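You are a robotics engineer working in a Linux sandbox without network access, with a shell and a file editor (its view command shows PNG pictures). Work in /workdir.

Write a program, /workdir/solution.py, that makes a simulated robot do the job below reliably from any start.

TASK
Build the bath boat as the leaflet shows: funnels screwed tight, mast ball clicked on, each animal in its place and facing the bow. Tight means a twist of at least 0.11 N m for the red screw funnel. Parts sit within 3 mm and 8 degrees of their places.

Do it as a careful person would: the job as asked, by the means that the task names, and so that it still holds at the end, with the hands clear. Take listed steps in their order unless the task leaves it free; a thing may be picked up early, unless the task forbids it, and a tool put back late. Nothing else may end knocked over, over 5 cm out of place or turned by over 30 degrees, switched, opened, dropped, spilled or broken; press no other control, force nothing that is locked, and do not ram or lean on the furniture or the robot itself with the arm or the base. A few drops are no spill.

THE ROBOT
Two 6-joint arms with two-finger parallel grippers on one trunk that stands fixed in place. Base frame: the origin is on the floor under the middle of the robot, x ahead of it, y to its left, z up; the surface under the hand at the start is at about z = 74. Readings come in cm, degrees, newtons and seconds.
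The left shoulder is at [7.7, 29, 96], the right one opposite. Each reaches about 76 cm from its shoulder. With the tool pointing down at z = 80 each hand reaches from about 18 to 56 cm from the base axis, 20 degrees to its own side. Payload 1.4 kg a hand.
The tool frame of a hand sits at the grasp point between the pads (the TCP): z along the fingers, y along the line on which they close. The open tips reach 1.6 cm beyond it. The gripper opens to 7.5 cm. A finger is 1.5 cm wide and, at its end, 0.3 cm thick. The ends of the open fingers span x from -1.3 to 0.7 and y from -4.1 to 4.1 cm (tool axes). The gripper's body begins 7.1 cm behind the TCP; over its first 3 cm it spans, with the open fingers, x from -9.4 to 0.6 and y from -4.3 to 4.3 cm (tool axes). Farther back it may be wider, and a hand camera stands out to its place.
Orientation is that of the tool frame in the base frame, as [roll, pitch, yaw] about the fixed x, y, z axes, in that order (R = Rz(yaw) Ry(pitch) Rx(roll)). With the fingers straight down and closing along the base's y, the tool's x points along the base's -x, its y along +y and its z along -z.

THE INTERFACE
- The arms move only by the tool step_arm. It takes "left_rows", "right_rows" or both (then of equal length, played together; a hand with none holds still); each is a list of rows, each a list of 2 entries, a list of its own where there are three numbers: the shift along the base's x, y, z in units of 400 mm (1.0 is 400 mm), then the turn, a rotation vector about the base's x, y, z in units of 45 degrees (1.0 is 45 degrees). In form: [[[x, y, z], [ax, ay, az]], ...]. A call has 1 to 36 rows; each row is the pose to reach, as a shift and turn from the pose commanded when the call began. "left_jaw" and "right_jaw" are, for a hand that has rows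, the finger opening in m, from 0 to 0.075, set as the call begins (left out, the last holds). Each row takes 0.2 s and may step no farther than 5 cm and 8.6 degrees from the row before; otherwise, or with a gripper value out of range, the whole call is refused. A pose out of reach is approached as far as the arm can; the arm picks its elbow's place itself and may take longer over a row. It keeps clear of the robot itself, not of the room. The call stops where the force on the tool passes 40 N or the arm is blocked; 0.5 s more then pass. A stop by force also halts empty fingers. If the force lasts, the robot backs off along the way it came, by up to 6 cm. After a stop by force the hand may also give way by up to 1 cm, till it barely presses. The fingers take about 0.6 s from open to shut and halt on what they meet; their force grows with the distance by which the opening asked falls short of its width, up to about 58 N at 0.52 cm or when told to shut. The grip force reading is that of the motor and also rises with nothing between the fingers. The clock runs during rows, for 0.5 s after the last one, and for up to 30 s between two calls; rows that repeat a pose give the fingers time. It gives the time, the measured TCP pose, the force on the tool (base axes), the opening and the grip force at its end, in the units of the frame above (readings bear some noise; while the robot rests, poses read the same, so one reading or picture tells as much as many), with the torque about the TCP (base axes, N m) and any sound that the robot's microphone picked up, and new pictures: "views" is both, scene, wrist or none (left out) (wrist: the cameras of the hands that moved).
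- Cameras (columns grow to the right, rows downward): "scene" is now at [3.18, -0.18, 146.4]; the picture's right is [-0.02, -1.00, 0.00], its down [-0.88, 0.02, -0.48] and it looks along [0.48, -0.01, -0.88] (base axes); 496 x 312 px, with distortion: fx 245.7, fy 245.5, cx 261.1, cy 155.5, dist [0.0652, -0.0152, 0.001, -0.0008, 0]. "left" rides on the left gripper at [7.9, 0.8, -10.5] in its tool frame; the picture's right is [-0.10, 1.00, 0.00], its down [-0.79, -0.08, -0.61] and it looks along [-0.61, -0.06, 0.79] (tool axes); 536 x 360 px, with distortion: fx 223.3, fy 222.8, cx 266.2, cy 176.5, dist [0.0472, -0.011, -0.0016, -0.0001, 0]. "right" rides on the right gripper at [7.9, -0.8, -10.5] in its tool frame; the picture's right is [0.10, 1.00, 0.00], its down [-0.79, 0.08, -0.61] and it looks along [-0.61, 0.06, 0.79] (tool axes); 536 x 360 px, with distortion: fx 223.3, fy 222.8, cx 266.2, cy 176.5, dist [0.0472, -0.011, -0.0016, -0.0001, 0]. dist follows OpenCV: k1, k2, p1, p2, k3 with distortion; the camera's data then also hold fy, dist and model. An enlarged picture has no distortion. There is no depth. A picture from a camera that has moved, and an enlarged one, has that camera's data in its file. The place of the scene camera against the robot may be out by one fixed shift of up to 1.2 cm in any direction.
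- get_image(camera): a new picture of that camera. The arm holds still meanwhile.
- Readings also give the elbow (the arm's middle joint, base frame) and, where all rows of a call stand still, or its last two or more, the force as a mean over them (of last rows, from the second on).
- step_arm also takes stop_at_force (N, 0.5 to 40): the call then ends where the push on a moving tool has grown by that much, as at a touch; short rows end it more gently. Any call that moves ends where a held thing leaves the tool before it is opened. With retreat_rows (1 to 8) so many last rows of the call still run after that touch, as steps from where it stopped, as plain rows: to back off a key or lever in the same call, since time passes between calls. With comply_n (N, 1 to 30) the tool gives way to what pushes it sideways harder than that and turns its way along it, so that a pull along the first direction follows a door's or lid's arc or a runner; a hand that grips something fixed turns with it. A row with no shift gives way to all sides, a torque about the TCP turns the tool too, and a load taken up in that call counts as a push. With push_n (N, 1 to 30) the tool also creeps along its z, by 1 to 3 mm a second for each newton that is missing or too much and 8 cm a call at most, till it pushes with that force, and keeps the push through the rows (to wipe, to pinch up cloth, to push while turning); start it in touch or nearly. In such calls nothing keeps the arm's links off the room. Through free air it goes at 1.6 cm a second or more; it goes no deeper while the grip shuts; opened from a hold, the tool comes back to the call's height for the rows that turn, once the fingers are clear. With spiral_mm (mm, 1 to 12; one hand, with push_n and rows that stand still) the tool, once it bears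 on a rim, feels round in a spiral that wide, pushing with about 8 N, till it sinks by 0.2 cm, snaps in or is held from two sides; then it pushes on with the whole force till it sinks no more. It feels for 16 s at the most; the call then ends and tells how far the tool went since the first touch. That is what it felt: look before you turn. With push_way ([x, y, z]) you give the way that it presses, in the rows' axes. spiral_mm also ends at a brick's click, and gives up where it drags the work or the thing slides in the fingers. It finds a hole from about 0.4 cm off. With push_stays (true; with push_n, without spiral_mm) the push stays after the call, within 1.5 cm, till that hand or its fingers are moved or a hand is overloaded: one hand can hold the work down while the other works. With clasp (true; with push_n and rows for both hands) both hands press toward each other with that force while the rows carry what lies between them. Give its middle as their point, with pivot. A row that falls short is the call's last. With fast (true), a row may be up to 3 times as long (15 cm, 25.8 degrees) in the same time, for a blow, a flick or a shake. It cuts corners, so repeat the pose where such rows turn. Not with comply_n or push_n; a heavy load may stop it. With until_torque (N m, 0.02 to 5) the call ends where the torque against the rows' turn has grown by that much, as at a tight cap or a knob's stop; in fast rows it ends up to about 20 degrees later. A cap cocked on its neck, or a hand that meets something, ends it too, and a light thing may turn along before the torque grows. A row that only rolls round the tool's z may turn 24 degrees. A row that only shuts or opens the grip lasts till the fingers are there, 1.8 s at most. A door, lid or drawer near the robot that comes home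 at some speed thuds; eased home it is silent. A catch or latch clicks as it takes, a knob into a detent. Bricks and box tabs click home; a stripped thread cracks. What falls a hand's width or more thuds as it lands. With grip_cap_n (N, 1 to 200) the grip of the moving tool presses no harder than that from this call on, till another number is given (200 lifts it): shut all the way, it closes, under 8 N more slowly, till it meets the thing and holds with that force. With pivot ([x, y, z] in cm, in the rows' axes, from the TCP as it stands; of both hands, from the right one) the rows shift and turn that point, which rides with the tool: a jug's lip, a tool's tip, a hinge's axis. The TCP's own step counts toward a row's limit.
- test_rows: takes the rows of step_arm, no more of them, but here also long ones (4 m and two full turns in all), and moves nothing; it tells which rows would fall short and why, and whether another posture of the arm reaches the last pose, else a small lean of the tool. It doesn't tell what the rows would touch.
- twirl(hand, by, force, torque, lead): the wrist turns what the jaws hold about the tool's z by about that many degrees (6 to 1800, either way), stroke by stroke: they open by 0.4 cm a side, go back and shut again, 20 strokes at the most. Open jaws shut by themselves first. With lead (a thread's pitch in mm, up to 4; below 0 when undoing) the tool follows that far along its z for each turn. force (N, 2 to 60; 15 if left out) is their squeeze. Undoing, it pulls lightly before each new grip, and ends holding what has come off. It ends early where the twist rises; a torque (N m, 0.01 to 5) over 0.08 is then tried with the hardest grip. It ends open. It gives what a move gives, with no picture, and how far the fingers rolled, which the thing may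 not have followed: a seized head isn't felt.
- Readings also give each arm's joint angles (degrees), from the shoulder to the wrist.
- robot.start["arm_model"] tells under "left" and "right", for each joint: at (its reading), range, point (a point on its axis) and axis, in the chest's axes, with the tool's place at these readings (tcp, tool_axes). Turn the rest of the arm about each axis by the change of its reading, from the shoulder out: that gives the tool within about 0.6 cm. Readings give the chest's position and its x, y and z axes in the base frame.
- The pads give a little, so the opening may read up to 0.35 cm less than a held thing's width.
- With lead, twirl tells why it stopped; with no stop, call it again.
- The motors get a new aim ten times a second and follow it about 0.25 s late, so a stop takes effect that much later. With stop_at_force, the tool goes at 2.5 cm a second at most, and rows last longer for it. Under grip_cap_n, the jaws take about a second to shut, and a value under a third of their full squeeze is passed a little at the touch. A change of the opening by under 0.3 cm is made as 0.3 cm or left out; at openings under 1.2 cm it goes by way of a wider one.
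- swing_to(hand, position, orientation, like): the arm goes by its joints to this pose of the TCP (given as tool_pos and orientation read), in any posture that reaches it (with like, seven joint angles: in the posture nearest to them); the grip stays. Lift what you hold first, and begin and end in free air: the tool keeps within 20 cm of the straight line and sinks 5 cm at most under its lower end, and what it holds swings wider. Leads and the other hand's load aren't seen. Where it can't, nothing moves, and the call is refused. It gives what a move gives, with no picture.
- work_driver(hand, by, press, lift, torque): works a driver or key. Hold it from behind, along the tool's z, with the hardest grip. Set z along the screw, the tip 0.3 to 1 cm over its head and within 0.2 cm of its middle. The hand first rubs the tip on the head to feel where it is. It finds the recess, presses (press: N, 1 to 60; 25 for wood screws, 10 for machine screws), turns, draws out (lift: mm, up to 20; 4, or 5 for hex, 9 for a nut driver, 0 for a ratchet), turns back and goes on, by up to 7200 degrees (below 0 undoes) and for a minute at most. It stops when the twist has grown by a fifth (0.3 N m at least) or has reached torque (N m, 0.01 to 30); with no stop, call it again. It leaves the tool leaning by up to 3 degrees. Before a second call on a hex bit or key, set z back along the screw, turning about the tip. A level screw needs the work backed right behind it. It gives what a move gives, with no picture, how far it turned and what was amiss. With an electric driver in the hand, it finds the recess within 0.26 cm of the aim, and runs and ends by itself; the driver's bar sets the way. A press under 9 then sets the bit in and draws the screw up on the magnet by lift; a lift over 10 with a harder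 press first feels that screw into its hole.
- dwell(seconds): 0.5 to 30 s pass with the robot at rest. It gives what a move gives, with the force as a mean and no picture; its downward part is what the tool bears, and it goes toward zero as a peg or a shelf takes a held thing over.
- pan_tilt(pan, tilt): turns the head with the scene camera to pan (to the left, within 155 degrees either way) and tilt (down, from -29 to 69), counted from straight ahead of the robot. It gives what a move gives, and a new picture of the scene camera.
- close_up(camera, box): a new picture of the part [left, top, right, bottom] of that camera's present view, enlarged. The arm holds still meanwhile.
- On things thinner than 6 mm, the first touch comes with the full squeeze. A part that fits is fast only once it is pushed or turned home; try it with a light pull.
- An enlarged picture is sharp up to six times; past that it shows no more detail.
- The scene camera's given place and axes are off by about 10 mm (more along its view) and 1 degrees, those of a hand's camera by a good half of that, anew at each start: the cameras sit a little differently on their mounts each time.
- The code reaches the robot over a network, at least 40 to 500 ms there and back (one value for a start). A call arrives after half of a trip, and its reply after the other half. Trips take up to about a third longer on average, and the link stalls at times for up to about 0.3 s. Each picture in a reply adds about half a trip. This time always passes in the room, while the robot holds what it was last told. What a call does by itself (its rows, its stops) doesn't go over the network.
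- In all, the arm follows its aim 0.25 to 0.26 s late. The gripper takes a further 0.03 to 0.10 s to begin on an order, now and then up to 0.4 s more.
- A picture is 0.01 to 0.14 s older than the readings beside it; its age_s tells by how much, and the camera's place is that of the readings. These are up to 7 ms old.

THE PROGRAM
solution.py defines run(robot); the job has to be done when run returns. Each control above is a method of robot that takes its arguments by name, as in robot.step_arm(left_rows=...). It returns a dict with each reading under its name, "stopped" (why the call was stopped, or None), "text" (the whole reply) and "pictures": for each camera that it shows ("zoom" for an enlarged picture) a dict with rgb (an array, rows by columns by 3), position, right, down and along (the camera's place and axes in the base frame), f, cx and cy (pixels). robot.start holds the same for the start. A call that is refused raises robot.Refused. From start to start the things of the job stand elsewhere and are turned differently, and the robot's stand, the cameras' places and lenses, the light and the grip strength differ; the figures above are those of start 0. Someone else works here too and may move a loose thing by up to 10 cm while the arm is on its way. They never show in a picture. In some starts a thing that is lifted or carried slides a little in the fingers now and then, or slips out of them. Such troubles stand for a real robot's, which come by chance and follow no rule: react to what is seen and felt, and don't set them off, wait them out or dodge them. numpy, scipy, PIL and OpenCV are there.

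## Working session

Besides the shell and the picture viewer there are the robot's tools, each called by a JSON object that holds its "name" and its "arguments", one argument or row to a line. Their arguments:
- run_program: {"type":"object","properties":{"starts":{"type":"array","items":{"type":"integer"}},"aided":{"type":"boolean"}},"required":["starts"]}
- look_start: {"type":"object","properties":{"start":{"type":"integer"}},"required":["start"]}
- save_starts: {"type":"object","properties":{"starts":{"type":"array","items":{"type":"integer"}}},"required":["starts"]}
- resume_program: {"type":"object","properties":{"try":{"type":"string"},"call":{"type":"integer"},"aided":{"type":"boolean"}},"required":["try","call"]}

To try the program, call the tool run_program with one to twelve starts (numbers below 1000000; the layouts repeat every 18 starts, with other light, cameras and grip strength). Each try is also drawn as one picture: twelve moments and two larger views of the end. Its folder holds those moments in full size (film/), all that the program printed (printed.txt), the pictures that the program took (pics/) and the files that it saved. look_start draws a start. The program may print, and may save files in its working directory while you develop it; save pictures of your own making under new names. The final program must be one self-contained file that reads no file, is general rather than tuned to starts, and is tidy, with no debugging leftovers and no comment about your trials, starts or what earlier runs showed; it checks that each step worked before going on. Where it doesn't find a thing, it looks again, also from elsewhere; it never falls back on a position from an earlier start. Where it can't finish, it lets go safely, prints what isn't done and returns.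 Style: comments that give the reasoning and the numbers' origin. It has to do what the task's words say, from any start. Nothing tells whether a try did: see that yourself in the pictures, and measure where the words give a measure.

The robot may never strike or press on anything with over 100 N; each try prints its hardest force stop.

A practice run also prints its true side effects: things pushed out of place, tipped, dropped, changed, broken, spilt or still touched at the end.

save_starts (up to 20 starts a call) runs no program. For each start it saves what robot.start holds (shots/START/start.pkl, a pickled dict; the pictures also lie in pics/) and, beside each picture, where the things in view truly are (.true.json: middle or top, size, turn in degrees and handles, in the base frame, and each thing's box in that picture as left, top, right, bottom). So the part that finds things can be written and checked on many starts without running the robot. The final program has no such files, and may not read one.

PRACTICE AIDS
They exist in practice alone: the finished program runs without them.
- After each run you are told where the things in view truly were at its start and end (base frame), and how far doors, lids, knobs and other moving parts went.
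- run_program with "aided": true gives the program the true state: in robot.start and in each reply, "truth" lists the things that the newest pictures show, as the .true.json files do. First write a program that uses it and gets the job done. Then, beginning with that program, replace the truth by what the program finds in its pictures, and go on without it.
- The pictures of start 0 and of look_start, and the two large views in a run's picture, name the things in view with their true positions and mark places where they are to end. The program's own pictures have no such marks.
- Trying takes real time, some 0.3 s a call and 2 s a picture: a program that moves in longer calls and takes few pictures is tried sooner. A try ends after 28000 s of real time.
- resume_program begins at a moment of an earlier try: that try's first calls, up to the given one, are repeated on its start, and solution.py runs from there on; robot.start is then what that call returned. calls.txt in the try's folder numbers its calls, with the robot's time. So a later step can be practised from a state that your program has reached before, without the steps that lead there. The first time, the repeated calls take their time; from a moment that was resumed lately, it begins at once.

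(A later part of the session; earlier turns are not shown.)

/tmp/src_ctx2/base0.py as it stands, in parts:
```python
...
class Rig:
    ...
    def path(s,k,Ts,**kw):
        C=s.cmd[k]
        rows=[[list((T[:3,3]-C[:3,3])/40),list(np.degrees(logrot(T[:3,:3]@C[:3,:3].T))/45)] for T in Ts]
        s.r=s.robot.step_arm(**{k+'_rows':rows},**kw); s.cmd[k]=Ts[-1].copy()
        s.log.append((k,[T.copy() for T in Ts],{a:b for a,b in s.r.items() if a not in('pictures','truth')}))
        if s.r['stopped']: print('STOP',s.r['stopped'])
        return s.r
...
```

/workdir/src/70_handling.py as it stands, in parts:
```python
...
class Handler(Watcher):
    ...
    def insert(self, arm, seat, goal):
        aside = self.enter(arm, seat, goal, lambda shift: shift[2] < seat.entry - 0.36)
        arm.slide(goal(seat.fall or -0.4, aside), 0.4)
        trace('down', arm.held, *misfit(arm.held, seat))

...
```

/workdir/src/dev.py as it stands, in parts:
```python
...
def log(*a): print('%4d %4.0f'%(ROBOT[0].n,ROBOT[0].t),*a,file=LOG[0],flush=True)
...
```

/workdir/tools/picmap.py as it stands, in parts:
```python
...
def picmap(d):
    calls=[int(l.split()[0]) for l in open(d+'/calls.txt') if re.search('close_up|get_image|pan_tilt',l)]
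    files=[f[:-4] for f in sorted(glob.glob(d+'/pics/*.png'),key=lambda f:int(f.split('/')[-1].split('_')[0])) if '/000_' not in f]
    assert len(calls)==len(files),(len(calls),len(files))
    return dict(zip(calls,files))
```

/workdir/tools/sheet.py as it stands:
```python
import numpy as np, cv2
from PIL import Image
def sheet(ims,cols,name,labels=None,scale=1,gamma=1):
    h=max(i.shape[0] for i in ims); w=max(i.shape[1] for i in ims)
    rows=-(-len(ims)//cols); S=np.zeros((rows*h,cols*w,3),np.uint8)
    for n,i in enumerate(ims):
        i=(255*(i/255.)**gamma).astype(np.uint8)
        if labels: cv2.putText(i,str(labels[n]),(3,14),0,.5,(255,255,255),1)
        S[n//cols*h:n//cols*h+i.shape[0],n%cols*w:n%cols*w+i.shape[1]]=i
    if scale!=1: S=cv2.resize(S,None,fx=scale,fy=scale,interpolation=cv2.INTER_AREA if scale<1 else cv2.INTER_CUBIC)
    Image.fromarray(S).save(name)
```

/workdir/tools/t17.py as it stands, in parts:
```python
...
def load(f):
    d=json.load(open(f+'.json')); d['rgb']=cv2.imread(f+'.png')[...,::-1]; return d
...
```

```bash
cd /workdir; awk '/===== 15/,/===== 16/' runs/025_start24/log.txt | grep -v "stroke" | cut -c1-200; echo ------; awk '/===== 15/,/===== 16/' runs/025_start28/log.txt | grep -v stroke | cut -c1-200
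```

```text
 427  617 ===== 15 lion body
 433  626 refind lion body 0.93 [-0.09 -0.2   0.  ] [-0.  -0.  -4.4]
 437  634 grip lion body right 6.21 tilt 22.00 miss [ 0.04  0.13 -0.07] width 2.80 2.61 [-10.  64.  46.  69. -23.  86.]
 440  636 slid? lion body 0.40 [-0.18  0.02  0.67] [-1.1  1.6  1.4]
 440  636 slid? lion body 0.48 [-0.26  0.02  0.84] [-0.8  2.   0.9]
 440  636 slid? lion body 0.40 [-0.06  0.01  0.93] [-0.3  8.5  0.9]
 440  636 slid? lion body 0.59 [-0.82  0.23  0.31] [ -3.3 -16.1  -5. ]
 440  636 slid? lion body 0.36 [-0.14  0.01  1.01] [-1.7  8.9  4.7]
 440  636 slid? lion body 0.53 [-1.5   0.12  0.35] [ -1.7 -31.2  -2.5]
 440  636 load lion body 0.59
 446  652 slid? lion body 0.53 [-0.17 -0.03  0.65] [0.7 3.1 0.6]
 446  652 slid? lion body 0.53 [-0.18 -0.04  0.68] [1.  3.2 0.1]
 446  652 slid? lion body 0.69 [ 0.42 -0.27  0.58] [ 4.1 12.7  2.9]
 446  652 slid? lion body 0.49 [-0.63  0.15  0.23] [ -2.5 -12.4  -3.5]
 446  652 load lion body 0.69
 446  652 measure lion body [-0.05  0.73  1.33] 13.80 -1.52 ['0.70', '0.74', '0.62'] drift [ 0.02 -0.12 -0.16] [-0.2  0.1 -0.1]
 450  655 slid? lion body 0.50 [-0.6   0.14  0.44] [-0.7 -3.1 -2.6]
 450  655 slid? lion body 0.49 [-0.69  0.14  0.57] [-1.1 -3.3 -1. ]
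 450  655 slid? lion body 0.54 [ 1.01 -0.27  0.07] [ 4.3 17.8  2.4]
 450  655 slid? lion body 0.53 [-0.65  0.2   0.14] [-2.6 -9.8 -3.5]
 450  655 slid? lion body 0.52 [ 0.92 -0.27  0.25] [ 4.3 18.4  2.3]
 450  655 slid? lion body 0.59 [-1.1   0.33 -0.31] [ -5.8 -25.6  -4.4]
 450  655 load lion body 0.48
 450  655 measure lion body [ 0.   -0.06  1.65] 0.35 -0.12 ['0.48', '0.86', '0.70'] drift [-0.02 -0.1  -0.1 ] [-0.1  0.  -0.1]
 451  658 try lion body 0 [-0.02  0.01  0.51] 0.31 -0.29 entry 1.00 aside [0. 0.] [0. 0.]
 452  660 down lion body [-0.07  0.09  0.47] 0.53 -0.28
 457  663 locate lion body [-0.02 -2.67  0.95] y0.1 l3.9 0.27 hull 0.72 [34.04 -4.9  74.  ] y-90.4 l0.0
 457  663 confirm lion body [-0.12  0.13  0.55] 3.87 0.10 0.27
 457  663 TROUBLE the lion body isn't where it was put
 462  676 survey  MISSING ['lion body']
 462  676 survey  MISSING ['lion body']
 464  676 TROUBLE the lion body isn't to be seen
 466  676 survey  MISSING ['lion body']
 466  676 survey  MISSING ['lion body']
 468  676 TROUBLE the lion body isn't to be seen
 470  676 survey  MISSING ['lion body']
 470  676 survey  MISSING ['lion body']
 472  676 TROUBLE the lion body isn't to be seen
 472  676 FAILED lion body the lion body isn't to be seen
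 472  676 CHECKPOINT 16 call 472
 472  676 ===== 16 fox body
------
 417  675 ===== 15 lion body
 423  685 refind lion body 0.72 [ 0.51  0.13 -0.  ] [-0.  -0.  -2.8]
 427  693 grip lion body right 6.36 tilt 30.01 miss [-0.   -0.01 -0.04] width 0.85 0.68 [ 1. 46. 73. 35.  8. 14.]
 430  695 slid? lion body 0.93 [-0.78  0.02  0.15] [-0.3 -7.2  1.4]
 430  695 slid? lion body 0.88 [-0.81  0.02  0.24] [-0.2 -6.5  1.4]
 430  695 slid? lion body 0.82 [-0.85  0.05  0.34] [-1.5 -6.9  0.8]
 430  695 slid? lion body 0.89 [-0.78  0.02  0.17] [-0.3 -7.1  1.5]
 430  695 load lion body 0.93
 430  695 stopover lion body [47.74  9.   74.  ] y60.0 l0.0 inf 3.95
 434  704 load lion body 0.97
 441  712 confirm lion body [-0.34 -0.16  0.  ] 0.01 0.73 0.86
 446  730 refind lion body 0.89 [-0.11  0.25  0.  ] [-0.   0.  -1.7]
 450  739 grip lion body left 3.05 tilt 12.00 miss [ 0.03 -0.16 -0.12] width 2.80 2.63 [-36.  62.  46.  77.  -8.  68.]
 453  741 load lion body 0.72
 458  750 load lion body 0.68
 458  750 measure lion body [-0.05 -0.01  2.04] 1.20 0.15 ['0.66', '0.79', '0.72'] drift [ 0.02  0.05 -0.11] [ 0.2 -0.1  0. ]
 462  754 load lion body 0.63
 462  754 measure lion body [ 0.02 -0.14  1.73] 0.23 -0.34 ['0.63', '0.74', '0.99'] drift [-0.01 -0.03 -0.11] [ 0.2 -0.3 -0.1]
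 463  758 try lion body 0 [0.   0.04 0.4 ] 0.32 0.03 entry 1.00 aside [0. 0.] [0. 0.]
 464  759 down lion body [0.03 0.02 0.  ] 0.36 0.02
 469  763 locate lion body [ 0.15 -2.72  0.45] y0.6 l0.4 0.45 hull 0.93 [34.54 -3.32 74.  ] y-90.3 l0.0
 469  763 confirm lion body [0.05 0.08 0.05] 0.40 0.58 0.45
 469  763 TROUBLE the lion body isn't where it was put
 474  776 survey  MISSING ['lion body']
 474  776 survey  MISSING ['lion body']
 476  776 TROUBLE the lion body isn't to be seen
 478  776 survey  MISSING ['lion body']
 478  776 survey  MISSING ['lion body']
 480  776 TROUBLE the lion body isn't to be seen
 482  776 survey  MISSING ['lion body']
 482  776 survey  MISSING ['lion body']
 484  776 TROUBLE the lion body isn't to be seen
 484  776 FAILED lion body the lion body isn't to be seen
 484  776 CHECKPOINT 16 call 484
 484  776 ===== 16 fox body
```

```bash
cd /workdir; cat tools/v.py tools/lib.py tools/picmap.py tools/ed.py
```

```text
# v.py RUN name1 name2 ... : stack overlay pictures into pics/a.png
import cv2,numpy as np,glob,sys
d=glob.glob('/workdir/runs/%s*'%sys.argv[1])[0] if '/' not in sys.argv[1] else sys.argv[1]
ims=[cv2.imread(sorted(glob.glob(f'{d}/fits/*{n}*')+glob.glob(f'{d}/pics/{n}*.png')+glob.glob(f'{d}/film/{n}*.png'))[-1]) for n in sys.argv[2:]]
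rows=[[]]
for i in ims:
    if sum(x.shape[1] for x in rows[-1])+i.shape[1]>1620: rows.append([])
    rows[-1].append(i)
rows=[np.hstack([np.pad(x,((0,max(y.shape[0] for y in r)-x.shape[0]),(0,0),(0,0))) for x in r]) for r in rows if r]
w=max(r.shape[1] for r in rows)
cv2.imwrite('/workdir/pics/a.png',np.vstack([np.pad(r,((0,0),(0,w-r.shape[1]),(0,0))) for r in rows]))
import sys,pickle,json,time,glob,os
os.environ.setdefault('OPENBLAS_NUM_THREADS','1')
sys.path.insert(0,'/workdir/tools')
from sheet import sheet
for f in sorted(glob.glob('/workdir/src/[0-9][0-9]_*.py')): exec(compile(open(f).read(),f,'exec'))
np.set_printoptions(precision=2,suppress=True,linewidth=170)
def read(r,s):
    a,b,c=r[s+'_orientation']; return pose(r[s+'_tool_pos'],about('z',c)@about('y',b)@about('x',a))
def truth(n):
    th={}
    for c in ['scene','left','right']:
        for t in json.load(open(f'/workdir/shots/{n}/pics/000_{c}.true.json'))['things']: th[(t['name'],tuple(t['centre']))]=t
    return list(th.values())
NAMES={'blue boat hull':'hull','steel ballast bar':'ballast','red paddle wheel':'wheel','cream boat deck':'deck','white boat cabin':'cabin','green cabin roof':'roof','brown boat mast':'mast','striped lifebuoy':'buoy','yellow pennant':'pennant','red screw funnel':'funnel','red mast ball':'ball'}
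OFFS={'hull':-2.25,'pennant':-1.4,'fox head':.5,'giraffe head':.4,'lion head':.15}
def true_pose(t):
    n=NAMES.get(t['name'],t['name']); return n,upright(t['centre'][0],t['centre'][1],74,t['yaw'])@pose((-OFFS.get(n,0),0,0))
def draw(pic,outlines,zoom=1,gamma=.7):
    im=(255*(np.clip(pic.rgb,0,255)/255)**gamma).astype(np.uint8)
    if zoom!=1: im=cv2.resize(im,None,fx=zoom,fy=zoom,interpolation=cv2.INTER_CUBIC)
    for o in outlines:
        if o.picture is not pic: continue
        px=pic.project(apply(o.thing.T,o.points)); r=o.residuals()[0]; ok=(abs(r)<2.5*o.tolerance())&(o.weight>.2)
        for (u,v),k in zip((px+.5)*zoom,ok):
            u,v=int(u),int(v); im[max(v-(zoom>1),0):v+1,max(u-(zoom>1),0):u+1]=(0,255,0) if k else (255,0,255)
    return im
import glob,re
def picmap(d):
    calls=[int(l.split()[0]) for l in open(d+'/calls.txt') if re.search('close_up|get_image|pan_tilt',l)]
    files=[f[:-4] for f in sorted(glob.glob(d+'/pics/*.png'),key=lambda f:int(f.split('/')[-1].split('_')[0])) if '/000_' not in f]
    assert len(calls)==len(files),(len(calls),len(files))
    return dict(zip(calls,files))
def sub(f,a,b):
    f='/workdir/src/'+f; s=open(f).read(); assert s.count(a)>=1,(f,a); open(f,'w').write(s.replace(a,b))
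def cut(f,a,b,new):
    f='/workdir/src/'+f; s=open(f).read(); i=s.index(a); k=s.index(b,i) if b else len(s); open(f,'w').write(s[:i]+new+s[k:])
```

```bash
cd /workdir; ls runs/025_start24/fits | awk -F_ '$1>=430 && $1<=460' | tr '\n' ' '; python tools/v.py runs/025_start24 0440_load 0446_measure 0450_measure 0457_locate
```

```text
0440_load.jpg 0446_load.jpg 0446_measure.jpg 0450_load.jpg 0450_measure.jpg 0457_locate.jpg 
```

View /workdir/pics/a.png

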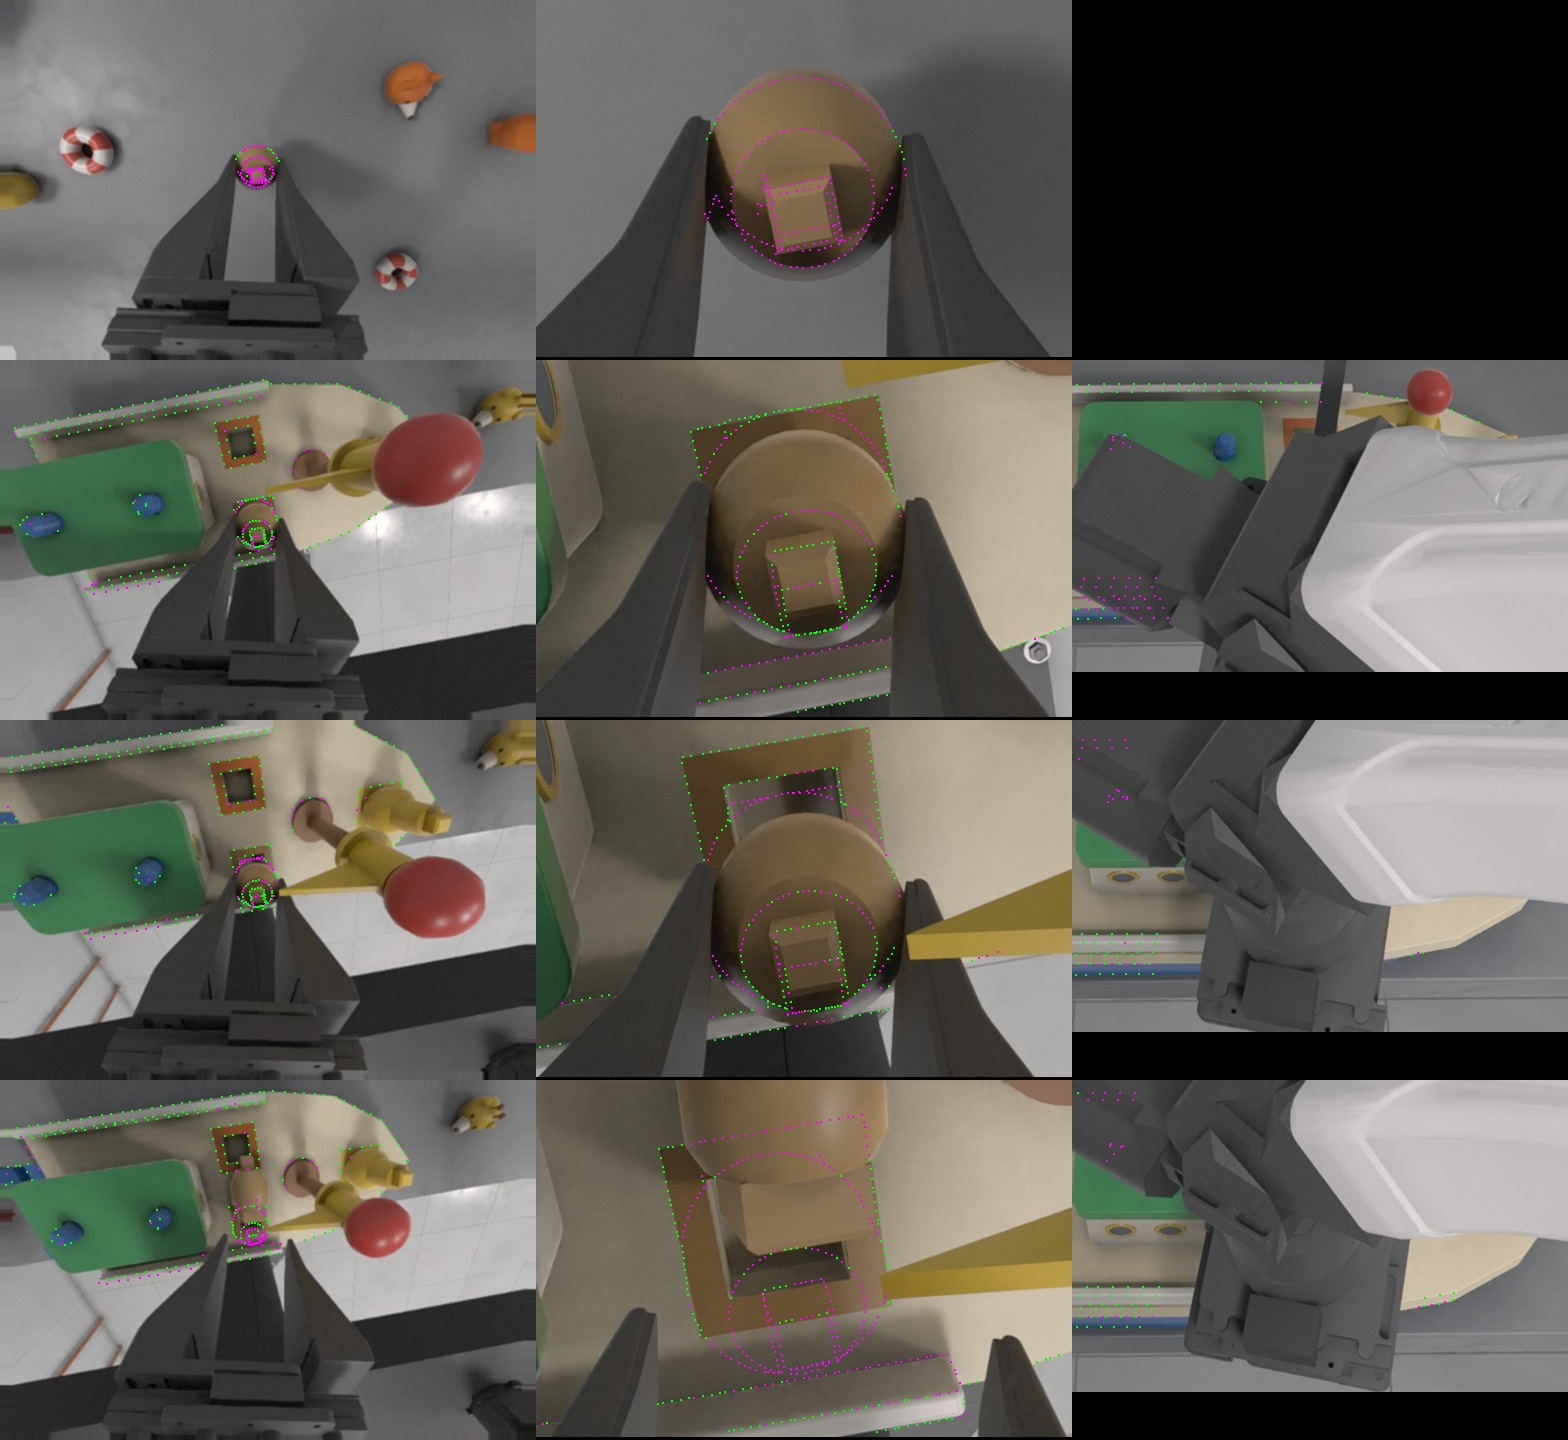

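```bash
cd /workdir; f(){ awk -v a=$2 -v b=$3 '$1>=a && $1<=b' runs/025_start$1/log.txt | grep -v "stroke\|slid?" | cut -c1-210; echo -----; }; f 19 148 182; f 24 100 150; f 23 195 230; f 23 372 400
```

```text
 152  215 refind deck 0.89 [ 0.08 -0.09 -0.  ] [-0.  -0.  -0.2]
 156  222 grip deck right 0.21 tilt 0.02 miss [-0.02 -0.22 -0.26] width 0.45 0.42 [ 32.  61.  46.  75.   3. -73.]
 159  224 load deck 0.84
 160  227   STOPPED stopped in row 7 (right hand): the held thing left the tool; the commanded pose is now the measured one
 160  227 TROUBLE the right arm stopped short (stopped in row 7 (right hand): the held thing left the tool; the commanded pose is now the measured one)
 166  237 survey  MISSING []
 166  237 survey  MISSING []
 172  246 refind deck 0.83 [ 0.04  0.18 -0.  ] [-0.  -0.  -0.1]
 176  253 grip deck right 2.19 tilt 20.00 miss [-0.11  0.05 -0.29] width 0.45 0.42 [ 26.  72.  23.  79. -16. -68.]
 179  255 load deck 0.82
-----
 103  137 refind deck 0.84 [-0.    0.07  0.  ] [-0.  -0.  -0.1]
 107  144 grip deck right 0.06 tilt 0.01 miss [-0.04  0.02  0.05] width 0.45 0.43 [ 53.  47.  73.  60.  -2. -42.]
 110  146 load deck 0.83
 111  149   STOPPED stopped in row 5 (right hand): the held thing left the tool; the commanded pose is now the measured one
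 111  149 TROUBLE the right arm stopped short (stopped in row 5 (right hand): the held thing left the tool; the commanded pose is now the measured one)
 117  159 survey  MISSING []
 117  159 survey  MISSING []
 121  170 refind deck 0.78 [0.01 0.04 0.  ] [ 0.   0.  -0.1]
 125  178 grip deck right 0.05 tilt 0.00 miss [-0.03 -0.02 -0.11] width 0.45 0.43 [ 54.  46.  75.  59.  -2. -40.]
 128  180 load deck 0.84
 133  198 refind hull 0.79 [ 0.12 -0.13  0.  ] [-0.  -0.   0.1]
 133  198 TROUBLE the hull is out of reach
 140  211 refind hull 0.74 [-0.07  0.05 -0.  ] [-0. -0.  0.]
 144  220 grip hull left 4.34 tilt 62.01 miss [-0.09  0.02 -0.04] width 1.00 0.90 [-27.  70.  36.  13.  12.   7.]
 147  222 load hull 0.72
 147  222 stopover hull [48.17  3.   74.  ] y15.0 l0.0 inf 0.15
-----
 198  320 refind cabin 0.73 [ 0.13  0.07 -0.  ] [-0. -0. -0.]
 202  329 grip cabin left 9.92 tilt 30.00 miss [0.15 0.03 0.25] width 6.21 5.76 [-7. 79. 10. 69. 22. 48.]
 205  331 load cabin 0.20
 205  331 TROUBLE the cabin isn't in the fingers
 212  346 survey  MISSING ['cabin']
 223  346 survey  MISSING []
 229  364 refind cabin 0.98 [ 0.12  0.08 -0.  ] [-0. -0.  0.]
-----
 372  609   REPLY heard: snap
 372  609 press 20 [ 1.7 -1.4 16.9] [-0.17 -0.09 -0.42] 1.01 0.00 [ 0.   0.9  0.5 -0.2  0.1  0.1]
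 376  610 load ball 0.42
 376  610 measure ball [ 0.07  0.01 -0.22] 3.87 0.00 ['0.34', '0.79', '0.88', '0.23'] drift [ 0.    0.02 -0.12] [ 0.2  0.2 -0.2]
 381  617 locate ball [ 0.09  0.02 11.38] y6.0 l4.3 0.53 hull 0.42 [33.76  2.84 74.  ] y-90.3 l0.0
 381  617 confirm ball [ 0.09  0.02 -0.27] 4.29 0.00 0.53
 381  617 TROUBLE the ball isn't seated
 389  627 locate ball [ 0.08  0.03 11.37] y6.6 l4.4 0.51 hull 0.88 [33.75  2.84 74.  ] y-90.0 l0.0
 389  627 refind ball 0.51 [-0.01  0.   -0.01] [-0.1 -0.1  0.5]
 393  637 grip ball left 1.12 tilt 13.58 miss [0.06 0.01 0.13] width 2.15 1.99 [-47.  32.  61.  73.   4.   8.]
 396  639 load ball 0.23
 396  639 TROUBLE the ball isn't in the fingers
-----
```

```bash
cd /workdir; f(){ awk -v a=$2 -v b=$3 '$1>=a && $1<=b' runs/025_start$1/log.txt | grep -v "slid?" | cut -c1-210; echo -----; }; f 23 576 600; ls runs/025_start23/fits | awk -F_ '$1>=570 && $1<=600' | tr '\n' ' '; python - <<'P'
import sys; sys.path.insert(0,'tools')
from picmap import picmap
m=picmap('runs/025_start23'); print({k:v.split('/')[-1] for k,v in m.items() if 576<k<600})
P
```

```text
 577  947 locate giraffe head [ 0.06 -0.04  5.99] y0.1 l0.2 0.81 hull 0.00 [33.73  2.88 74.  ] y-90.4 l0.0
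 577  947 confirm giraffe head [ 0.06 -0.04 -0.01] 0.16 0.14 0.81
 577  947 CHECKPOINT 18 call 577
 577  947 ===== 18 lion head
 582  960 stroke right [ 0.03  0.06 -0.13] [-0. -0.  0.] [-0.  -0.3  0.4 -0.  -0.   0. ] [ 0.4 -1.  -0.8  1.9  1.7  1. ]
 583  960 refind lion head 0.40 [-0.01  0.09  0.  ] [-0.  -0.   0.5]
 584  964 stroke right [ 0.07  0.01 -0.21] [ 0.1 -0.1 -0.2] [-0.  -0.5  0.4  0.1 -0.2 -0.2] [ 0.4 -1.  -1.1  2.4  1.7  1. ]
 586  968 stroke right [-0.01  0.   -0.01] [-0.1  0.2 -0.4] [-0.1 -0.2  0.5 -0.5 -0.4 -0.3] [ 0.4 -1.2 -0.8  2.4  1.7  1. ]
 587  970 grip lion head right 4.26 tilt 55.15 miss [-0.02  0.   -0.  ] width 3.45 0.95 [21. 79. 28. 20.  7. 36.]
 588  972 TROUBLE the fingers missed the lion head
 594  983 stroke right [-0.06 -0.03 -0.21] [-0.2  0.2 -0.1] [-0.  -0.2  0.1 -0.2 -0.1  0. ] [ 0.4 -1.  -0.8  1.9  1.7  1. ]
 595  983 refind lion head 0.12 [ 2.75 -0.56 -0.   -0.    0.    2.2 ]
 595  983 TROUBLE the lion head isn't where it was
 599  992 survey  MISSING ['lion head']
 600  992 survey lion head 0.63 MISSING []
-----
0570_load.jpg 0570_measure.jpg 0577_locate.jpg {577: '631_zoom', 578: '632_zoom', 579: '633_zoom', 583: '638_zoom', 590: '645_zoom', 591: '646_zoom', 595: '650_zoom', 598: '653_zoom', 599: '654_zoom'}
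```

```bash
cd /workdir; sed -n '580,592p' runs/025_start23/calls.txt | cut -c1-120; ls runs/025_start23/pics | tail -50 | tr '\n' ' '; python tools/v.py runs/025_start23 638_zoom 650_zoom 654_zoom
```

```text
580 956.2 s step_arm
581 957.9 s step_arm
582 960.3 s step_arm
583 960.6 s close_up
584 963.5 s step_arm
585 965.3 s step_arm
586 967.7 s step_arm
587 970.1 s step_arm
588 972.1 s step_arm
589 974.4 s step_arm
590 974.7 s close_up
591 975.1 s close_up
592 979.3 s step_arm
638_zoom.json 638_zoom.png 645_zoom.json 645_zoom.png 646_zoom.json 646_zoom.png 650_zoom.json 650_zoom.png 653_zoom.json 653_zoom.png 654_zoom.json 654_zoom.png 655_zoom.json 655_zoom.png 656_zoom.json 656_zoom.png 657_zoom.json 657_zoom.png 658_zoom.json 658_zoom.png 659_zoom.json 659_zoom.png 660_zoom.json 660_zoom.png 662_zoom.json 662_zoom.png 666_zoom.json 666_zoom.png 672_right.json 672_right.png 673_zoom.json 673_zoom.png 676_right.json 676_right.png 677_zoom.json 677_zoom.png 678_zoom.json 678_zoom.png 680_right.json 680_right.png 681_zoom.json 681_zoom.png 682_zoom.json 682_zoom.png 687_right.json 687_right.png 688_zoom.json 688_zoom.png 689_zoom.json 689_zoom.png 
```

View /workdir/pics/a.png

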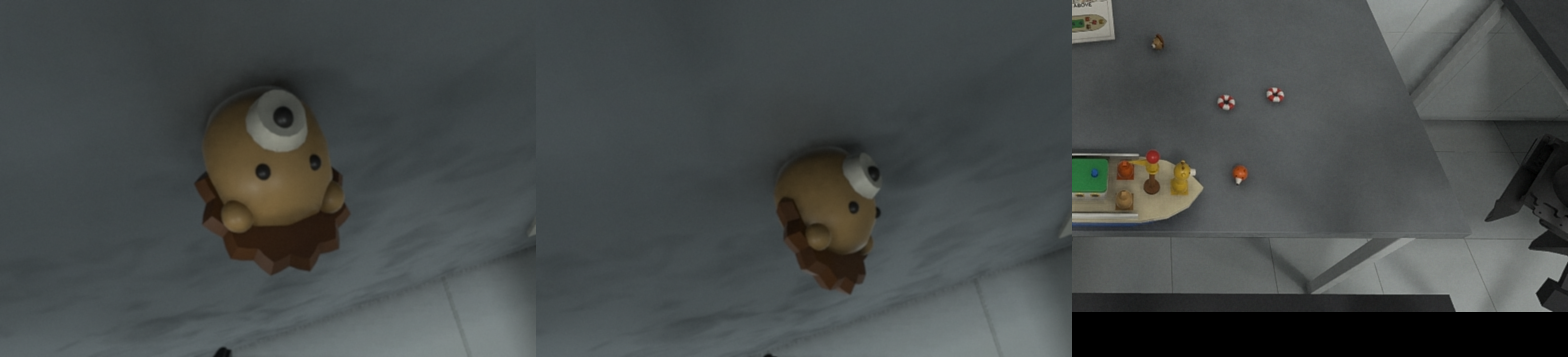

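```bash
cd /workdir; grep -h "grip .* head" runs/02[345]_*/log.txt | cut -c10-150 | sort -k2,3; grep -h "lion head" shots/2/pics/000_scene.true.json | head -2; python - <<'P'
import json
for t in json.load(open('/workdir/shots/3/pics/000_scene.true.json'))['things']: print(t['name'],t['size'])
P
```

```text
 grip fox head left 3.28 tilt 20.00 miss [-0.06  0.11 -0.03] width 2.80 2.70 [-23.  51.  68.  42.   4.  19.]
 grip fox head right 0.46 tilt 20.00 miss [ 0.01 -0.04 -0.1 ] width 2.80 2.70 [ -4.  67.  37.  54.  -6. -13.]
 grip fox head right 2.41 tilt 0.00 miss [0.03 0.01 0.09] width 2.80 2.72 [-20.  42.  84.  55.   1. -14.]
 grip fox head right 2.57 tilt 45.00 miss [ 0.3 -0.1  0.1] width 2.80 2.69 [12. 71. 36. 38. 29. 34.]
 grip fox head right 2.68 tilt 10.00 miss [-0.01 -0.03 -0.05] width 2.80 2.70 [-9. 34. 99. 34.  0.  7.]
 grip fox head right 2.96 tilt 10.00 miss [0.09 0.1  0.05] width 2.80 2.69 [ -2.  48.  73.  59. -11. -97.]
 grip fox head right 3.31 tilt 10.00 miss [-0.09 -0.   -0.06] width 2.80 2.70 [ -8.  70.  29.  74.  -3. -18.]
 grip fox head right 4.88 tilt 0.00 miss [ 0.03  0.08 -0.03] width 2.80 2.70 [12. 42. 86. 55. -1. 47.]
 grip giraffe head right 0.53 tilt 0.00 miss [ 0.05 -0.11  0.21] width 2.80 2.69 [-27.  62.  47.  73.   3.  47.]
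 grip giraffe head right 0.53 tilt 0.01 miss [ 0.06  0.03 -0.08] width 2.80 2.70 [ 20.  18. 127.  38.   1. -40.]
 grip giraffe head right 0.53 tilt 0.01 miss [-0.02 -0.03  0.07] width 2.80 2.69 [-4. 48. 74. 61. -1. -5.]
 grip giraffe head right 0.61 tilt 0.01 miss [-0.05 -0.01  0.05] width 2.80 2.69 [ 10.  30. 108.  42.  -2. -68.]
 grip giraffe head right 0.61 tilt 0.51 miss [ 0.01 -0.03 -0.01] width 2.80 2.69 [22. 20. 93. 68. -1. 63.]
 grip giraffe head right 0.62 tilt 10.00 miss [ 0.22 -0.11  0.  ] width 2.80 2.72 [17. 46. 78. 48.  2.  9.]
 grip giraffe head right 0.79 tilt 10.00 miss [ 0.03 -0.08  0.1 ] width 2.80 2.69 [  0.  27. 112.  36.   7.  58.]
 grip giraffe head right 1.00 tilt 10.00 miss [-0.14  0.07 -0.2 ] width 2.80 2.70 [ 2. 64. 42. 70.  9. 81.]
 grip giraffe head right 1.84 tilt 38.00 miss [ 0.08 -0.1   0.03] width 2.80 2.69 [15. 69. 38. 47. 25. 40.]
 grip lion head left 6.77 tilt 29.07 miss [ 0.06  0.11 -0.08] width 3.45 3.34 [-65.  53.  63.  50. -30. -93.]
 grip lion head right 0.06 tilt 0.00 miss [ 0.02 -0.1  -0.04] width 3.45 3.28 [ 17.  44.  82.  58.   0. -33.]
 grip lion head right 0.23 tilt 10.00 miss [ 0.09 -0.04  0.18] width 3.45 3.28 [-4. 63. 43. 65.  0. -1.]
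 grip lion head right 2.12 tilt 12.00 miss [-0.11 -0.03  0.04] width 3.45 3.36 [-40.  28. 114.  53.   0.  77.]
 grip lion head right 2.25 tilt 0.00 miss [ 0.07 -0.03  0.04] width 3.45 3.28 [  3.  50.  70.  62.   3. -88.]
 grip lion head right 2.71 tilt 23.38 miss [0.1  0.18 0.02] width 3.45 3.50 [ 40.  65.  43.  46.  -6. -91.]
 grip lion head right 4.26 tilt 55.15 miss [-0.02  0.   -0.  ] width 3.45 0.95 [21. 79. 28. 20.  7. 36.]
 grip lion head right 6.15 tilt 13.44 miss [-0.03 -0.05 -0.08] width 3.45 3.35 [-8. 45. 78. 54. 16. 11.]
{"time_s": 0.0, "things": [{"name": "blue boat hull", "centre": [51.8, -6.9, 80.1], "size": [32.5, 12.0, 12.3], "yaw": -94.0, "tilt": 0, "foot_top_z": [74.0, 86.3], "box": [223, 122, 315, 156]}, {"name": "steel ballast bar", "centre": [27.6, 24.1, 74.8], "size": [5.0, 2.2, 1.6], "yaw": -97.0, "tilt": 0, "foot_top_z": [74.0, 75.6], "box": [166, 209, 185, 219]}, {"name": "cream boat deck", "centre": [35.4, -5.9, 75.4], "size": [28.0, 12.0, 2.8], "yaw": -82.0, "tilt": 0, "foot_top_z": [74.0, 76.8], "box": [226, 164, 311, 210]}, {"name": "white boat cabin", "centre": [33.8, 32.5, 76.0], "size": [8.8, 5.2, 4.0], "yaw": -16.0, "tilt": 0, "foot_top_z": [74.0, 78.0], "box": [133, 179, 162, 212]}, {"name": "green cabin roof", "centre": [37.1, 21.5, 74.5], "size": [9.6, 5.8, 1.0], "yaw": 35.0, "tilt": 0, "foot_top_z": [74.0, 75.0], "box": [173, 171, 203, 201]}, {"name": "brown boat mast", "centre": [39.4, -37.2, 80.3], "size": [2.8, 2.8, 12.7], "yaw": -83.0, "tilt": 0, "foot_top_z": [74.0, 86.7], "box": [356, 147, 376, 171]}, {"name": "striped lifebuoy", "centre": [38.8, -43.4, 74.6], "size": [3.4, 3.4, 1.2], "yaw": 113.0, "tilt": 0, "foot_top_z": [74.0, 75.2], "box": [373, 162, 386, 173]}, {"name": "striped lifebuoy", "centre": [66.0, -27.5, 74.6], "size":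 [3.4, 3.4, 1.2], "yaw": -107.0, "tilt": 0, "foot_top_z": [74.0, 75.2], "box": [312, 106, 322, 114]}, {"name": "yellow pennant", "centre": [37.1, -31.1, 75.5], "size": [4.8, 2.0, 3.0], "yaw": -140.0, "tilt": 0, "foot_top_z": [74.0, 77.0], "box": [340, 168, 352, 180]}, {"name": "giraffe body", "centre": [45.5, -45.0, 77.4], "size": [2.8, 2.8, 6.9], "yaw": -128.0, "tilt": 0, "foot_top_z": [74.0, 80.9], "box": [374, 139, 386, 154]}, {"name": "giraffe head", "centre": [48.1, -57.9, 75.8], "size": [3.6, 2.8, 3.5], "yaw": 165.0, "tilt": 0, "foot_top_z": [74.0, 77.5], "box": [407, 136, 419, 146]}, {"name": "lion body", "centre": [48.4, -28.3, 76.3], "size": [2.8, 2.8, 4.7], "yaw": 144.0, "tilt": 0, "foot_top_z": [74.0, 78.7], "box": [325, 140, 335, 150]}, {"name": "lion head", "centre": [68.5, -35.1, 75.8], "size": [3.1, 3.4, 3.6], "yaw": 3.0, "tilt": 0, "foot_top_z": [74.0, 77.6], "box": [332, 99, 341, 107]}, {"name": "fox body", "centre": [51.2, -34.5, 76.3], "size": [2.8, 2.8, 4.7], "yaw": 91.0, "tilt": 0, "foot_top_z": [74.0, 78.7], "box": [340, 131, 350, 142]}, {"name": "fox head", "centre": [28.6, -41.1, 75.7], "size": [3.8, 2.8, 3.4], "yaw": 52.0, "tilt": 0, "foot_top_z": [74.0, 77.4], "box": [377, 192, 391, 201]}, {"name": "red screw funnel", "centre": [45.6, 14.1, 75.8], "size": [2.3, 2.3, 3.6], "yaw": 12.0, "tilt": 0, "foot_top_z": [74.0, 77.6]}]}
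blue boat hull [32.5, 12.0, 12.3]
steel ballast bar [5.0, 2.2, 1.6]
red paddle wheel [4.8, 8.6, 4.2]
cream boat deck [28.0, 12.0, 2.8]
white boat cabin [8.8, 5.2, 4.0]
green cabin roof [9.6, 5.8, 1.0]
brown boat mast [2.8, 2.8, 12.7]
striped lifebuoy [3.4, 3.4, 1.2]
striped lifebuoy [3.4, 3.4, 1.2]
yellow pennant [4.8, 2.0, 3.0]
giraffe body [2.8, 2.8, 6.9]
giraffe head [3.6, 2.8, 3.5]
lion body [2.8, 2.8, 4.7]
lion head [3.1, 3.4, 3.6]
fox body [2.8, 2.8, 4.7]
fox head [3.8, 2.8, 3.4]
```

```bash
cd /workdir; grep -h "confirm pennant" runs/02[45]_*/log.txt | cut -c10-150; awk '/===== 12/,/===== 14/' runs/025_start19/log.txt | grep -v "stroke\|slid?" | cut -c1-200
```

```text
 confirm pennant [-0.01 -0.03  0.06] 0.21 -0.04 0.56
 confirm pennant [ 0.14  0.11 -0.  ] 0.01 -0.01 0.91
 confirm pennant [ 0.05 -0.03  0.07] 0.19 0.14 0.93
 confirm pennant [-0.03  0.02  0.05] 0.04 0.01 0.95
 confirm pennant [-0.08 -0.45  0.  ] 0.00 1.11 0.94
 confirm pennant [ 0.04 -0.01  0.11] 0.10 -0.05 0.81
 confirm pennant [ 0.04 -0.03  0.07] 0.08 -0.05 0.91
 confirm pennant [ 0.02 -0.01  0.07] 0.18 0.21 0.90
 confirm pennant [ 0.07 -0.44  0.  ] 0.01 0.33 0.90
 confirm pennant [-0.02  0.04  0.08] 0.40 0.21 0.90
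 confirm pennant [0.06 0.01 0.08] 0.16 -0.14 0.94
 confirm pennant [ 0.03  0.01 -0.  ] 0.32 0.31 0.90
 confirm pennant [-0.01 -0.03 -0.01] 0.26 -0.41 0.88
 confirm pennant [-0.02  0.01 -0.02] 0.17 0.04 0.93
 confirm pennant [-0.04  0.03 -0.02] 0.24 -0.29 0.90
 confirm pennant [-0.23 -0.19  0.  ] 0.01 0.12 0.87
 confirm pennant [-0.06  0.01 -0.02] 0.15 -0.41 0.91
 confirm pennant [-0.03  0.03  0.04] 0.14 0.12 0.95
 304  419 ===== 12 pennant
 309  427 refind pennant 0.86 [ 0.08  0.06 -0.  ] [-0.  -0.   0.9]
 313  435 grip pennant right 1.03 tilt 0.01 miss [-0.08  0.01  0.13] width 1.50 1.41 [ 6. 62. 47. 73.  3. 22.]
 316  437 load pennant 0.80
 321  444 load pennant 0.75
 321  444 measure pennant [-0.03 -0.14  5.09] 0.56 0.47 ['0.78', '0.90', '0.86', '0.79'] drift [-0.08  0.01 -0.01] [ 0.2  0.1 -0. ]
 325  447 load pennant 0.78
 325  447 measure pennant [ 0.04 -0.1   4.68] 0.39 -0.17 ['0.77', '0.86', '0.87', '0.98'] drift [-0.08  0.02 -0.04] [ 0.2  0.1 -0. ]
 326  450 try pennant 0 [-0.12 -0.04  3.72] 0.43 0.06 entry 4.20 aside [0. 0.] [0. 0.]
 327  453 down pennant [-0.   -0.01  0.02] 0.26 -0.05
 332  457 locate pennant [0.03 0.01 8.5 ] y0.3 l0.3 0.90 hull 0.40 [33.96 -7.14 74.  ] y-89.3 l0.0
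 332  457 confirm pennant [ 0.03  0.01 -0.  ] 0.32 0.31 0.90
 332  457 CHECKPOINT 13 call 332
 332  457 ===== 13 ball
 338  470 refind ball 0.94 [-0.21  0.18  0.  ] [-0.  0.  0.]
 342  478 grip ball left 2.99 tilt 12.00 miss [-0.09 -0.02 -0.23] width 2.15 2.04 [-1. 48. 78. 66. -1.  3.]
 345  480 load ball 0.68
 350  489 load ball 0.70
 350  489 measure ball [-0.14 -0.02  1.8 ] 1.57 0.00 ['0.68', '0.55', '0.85', '0.86'] drift [ 0.03  0.02 -0.18] [ 0.4 -0.1  0.2]
 354  492 load ball 0.73
 354  492 measure ball [0.05 0.13 1.86] 0.52 0.00 ['0.71', '0.53', '0.87', '0.67'] drift [-0.01  0.02 -0.21] [ 0.4 -0.3  0.1]
 355  495 try ball 0 [0.42 0.   1.06] 1.41 0.00 entry 1.05 aside [0. 0.] [0. 0.]
 358  495 load ball 0.83
 358  495 measure ball [0.37 0.18 1.09] 1.31 0.00 ['0.71', '0.64', '0.87', '0.71'] drift [-0.02 -0.01 -0.06] [ 0.4 -0.3  0.1]
 359  498 try ball 1 [ 0.18 -0.07  1.07] 1.34 0.00 entry 1.05 aside [-0.1  -0.05] [-0.  0.]
 362  498 load ball 0.77
 362  498 measure ball [ 0.11 -0.2   1.07] 2.78 0.00 ['0.62', '0.61', '0.85', '0.73'] drift [ 0.   -0.04 -0.  ] [ 0.4 -0.3  0.3]
 363  502 try ball 2 [-0.2  -0.11  0.3 ] 0.25 0.00 entry 1.05 aside [-0.13  0.01] [ 0. -0.]
 365  504 press 4 [-2.   0.8  2.8] [-0.54  0.08 -0.02] 0.89 0.00 [ 0.1 -0.1  0.4 -0.  -1.   0.1]
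 366  505 press 8 [-4.6  6.   5.1] [-0.58  0.03 -0.17] 1.33 0.00 [-0.   0.1  0.4  0.1 -1.4  0. ]
 367  506 press 12 [-5.1  4.1  7.5] [-0.57  0.12 -0.36] 1.39 0.00 [ 0.   0.1  0.8 -0.4 -1.5  0. ]
 368  508 press 16 [-4.6  3.3 11.9] [-0.63  0.17 -0.46] 1.55 0.00 [ 0.1  0.3  0.4 -0.1 -1.5  0.1]
 369  509 press 20 [ 1.5 -1.3 18.8] [-0.67  0.17 -0.59] 1.65 0.00 [ 0.1  0.2  1.  -0.5 -1.6  0.1]
 370  510 press 24 [ 0.6  0.5 22.3] [-0.68  0.17 -0.72] 1.95 0.00 [ 0.   0.7  0.2  0.1 -1.8  0.1]
 371  511 press 28 [ 1.1 -0.5 25. ] [-0.76  0.07 -0.92] 2.13 0.00 [-0.   0.4  1.2 -0.5 -1.9  0. ]
 372  512 press 32 [-0.7  1.6 26.4] [-0.86  0.1  -1.46] 2.54 0.00 [ 0.1  1.   1.3 -0.6 -1.9  0.1]
 373  514   STOPPED stopped in row 3 (left hand): the arm was blocked; the commanded pose is now the measured one
 373  514 TROUBLE the left arm stopped short (stopped in row 3 (left hand): the arm was blocked; the commanded pose is now the measured one)
 375  516 share funnel 0.07 was 0.76
 376  516 TROUBLE something has been moved
 380  525 survey  MISSING ['funnel']
 381  525 survey  MISSING []
 383  525 stopover ball [49.68 -3.   74.  ] y0.0 l0.0 10.08 1.75
 387  535 load ball 0.71
 394  542 confirm ball [ 0.03  0.09 -0.  ] 0.00 0.00 0.90
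 399  556 refind ball 0.86 [-0.01  0.22  0.  ] [0. 0. 0.]
 403  564 grip ball right 1.12 tilt 0.00 miss [0.03 0.06 0.08] width 2.15 2.04 [ 28.  66.  38.  77.   3. 107.]
 406  566 load ball 0.65
 411  576 load ball 0.66
 411  576 measure ball [0.05 0.17 1.84] 0.73 0.00 ['0.63', '0.75', '0.87', '0.92'] drift [-0.03  0.   -0.04] [ 0.2  0.2 -0.1]
 415  579 load ball 0.57
 415  579 measure ball [-0.    0.01  1.66] 0.25 0.00 ['0.56', '0.79', '0.87', '0.87'] drift [-0.04 -0.01 -0.  ] [ 0.2  0.2 -0. ]
 416  582 try ball 0 [ 0.05 -0.02  0.3 ] 0.23 0.00 entry 1.05 aside [0. 0.] [0. 0.]
 418  585 press 4 [0.6 1.  3.5] [ 0.05 -0.04  0.09] 0.28 0.00 [-0.  -0.   0.5 -0.6 -0.   0.1]
 419  586 press 8 [0.  0.4 5.9] [ 0.02 -0.08  0.05] 0.23 0.00 [ 0.1  0.   0.6 -0.6 -0.   0.1]
 420  587 press 12 [-1.8 -1.5  9.9] [ 0.07 -0.1  -0.01] 0.32 0.00 [ 0.   0.1  0.6 -0.6 -0.1  0. ]
 421  588 press 16 [-0.4  0.1 13.8] [ 0.01 -0.07 -0.05] 0.36 0.00 [ 0.   0.   0.8 -0.8 -0.1  0. ]
 422  589   REPLY heard: snap
 422  589 press 20 [ 0.1  0.1 17.9] [ 0.07 -0.09 -0.16] 0.39 0.00 [ 0.1  0.3  0.6 -0.6  0.   0.1]
 426  591 load ball 0.65
 426  591 measure ball [ 0.07 -0.06 -0.02] 1.18 0.00 ['0.69', '0.77', '0.88', '0.50'] drift [-0.03  0.03 -0.08] [0.2 0.1 0. ]
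 431  595 locate ball [-0.02 -0.09 11.6 ] y-0.5 l0.5 0.79 hull 0.43 [33.97 -7.15 74.  ] y-89.0 l0.0
 431  595 confirm ball [-0.02 -0.09 -0.05] 0.52 0.00 0.79
 431  595 CHECKPOINT 14 call 431
 431  595 ===== 14 giraffe body
```

```bash
cd /workdir; python - <<'P'
import sys,glob,cv2,numpy as np; sys.path.insert(0,'tools')
from picmap import picmap
ims=[]
for d in sorted(glob.glob('runs/02[45]_*')):
    try: m=picmap(d)
    except Exception as e: print(d,e); continue
    for l in open(d+'/log.txt'):
        if 'refind lion head' in l and int(l.split()[0]) in m:
            im=cv2.imread(m[int(l.split()[0])]+'.png'); h,w=im.shape[:2]
            im=(255*(im/255)**.6).astype(np.uint8)[h//2-130:h//2+130,w//2-130:w//2+130]
            cv2.putText(im,d[5:]+' '+l.split()[0]+' '+l.split()[5],(2,12),0,.4,(255,255,255)); ims.append(im)
ims=ims[:18]; ims+=[ims[0]*0]*(-len(ims)%6)
cv2.imwrite('pics/a.png',np.vstack([np.hstack(ims[i:i+6]) for i in range(0,len(ims),6)]))
P
```

```text
(no output)
```

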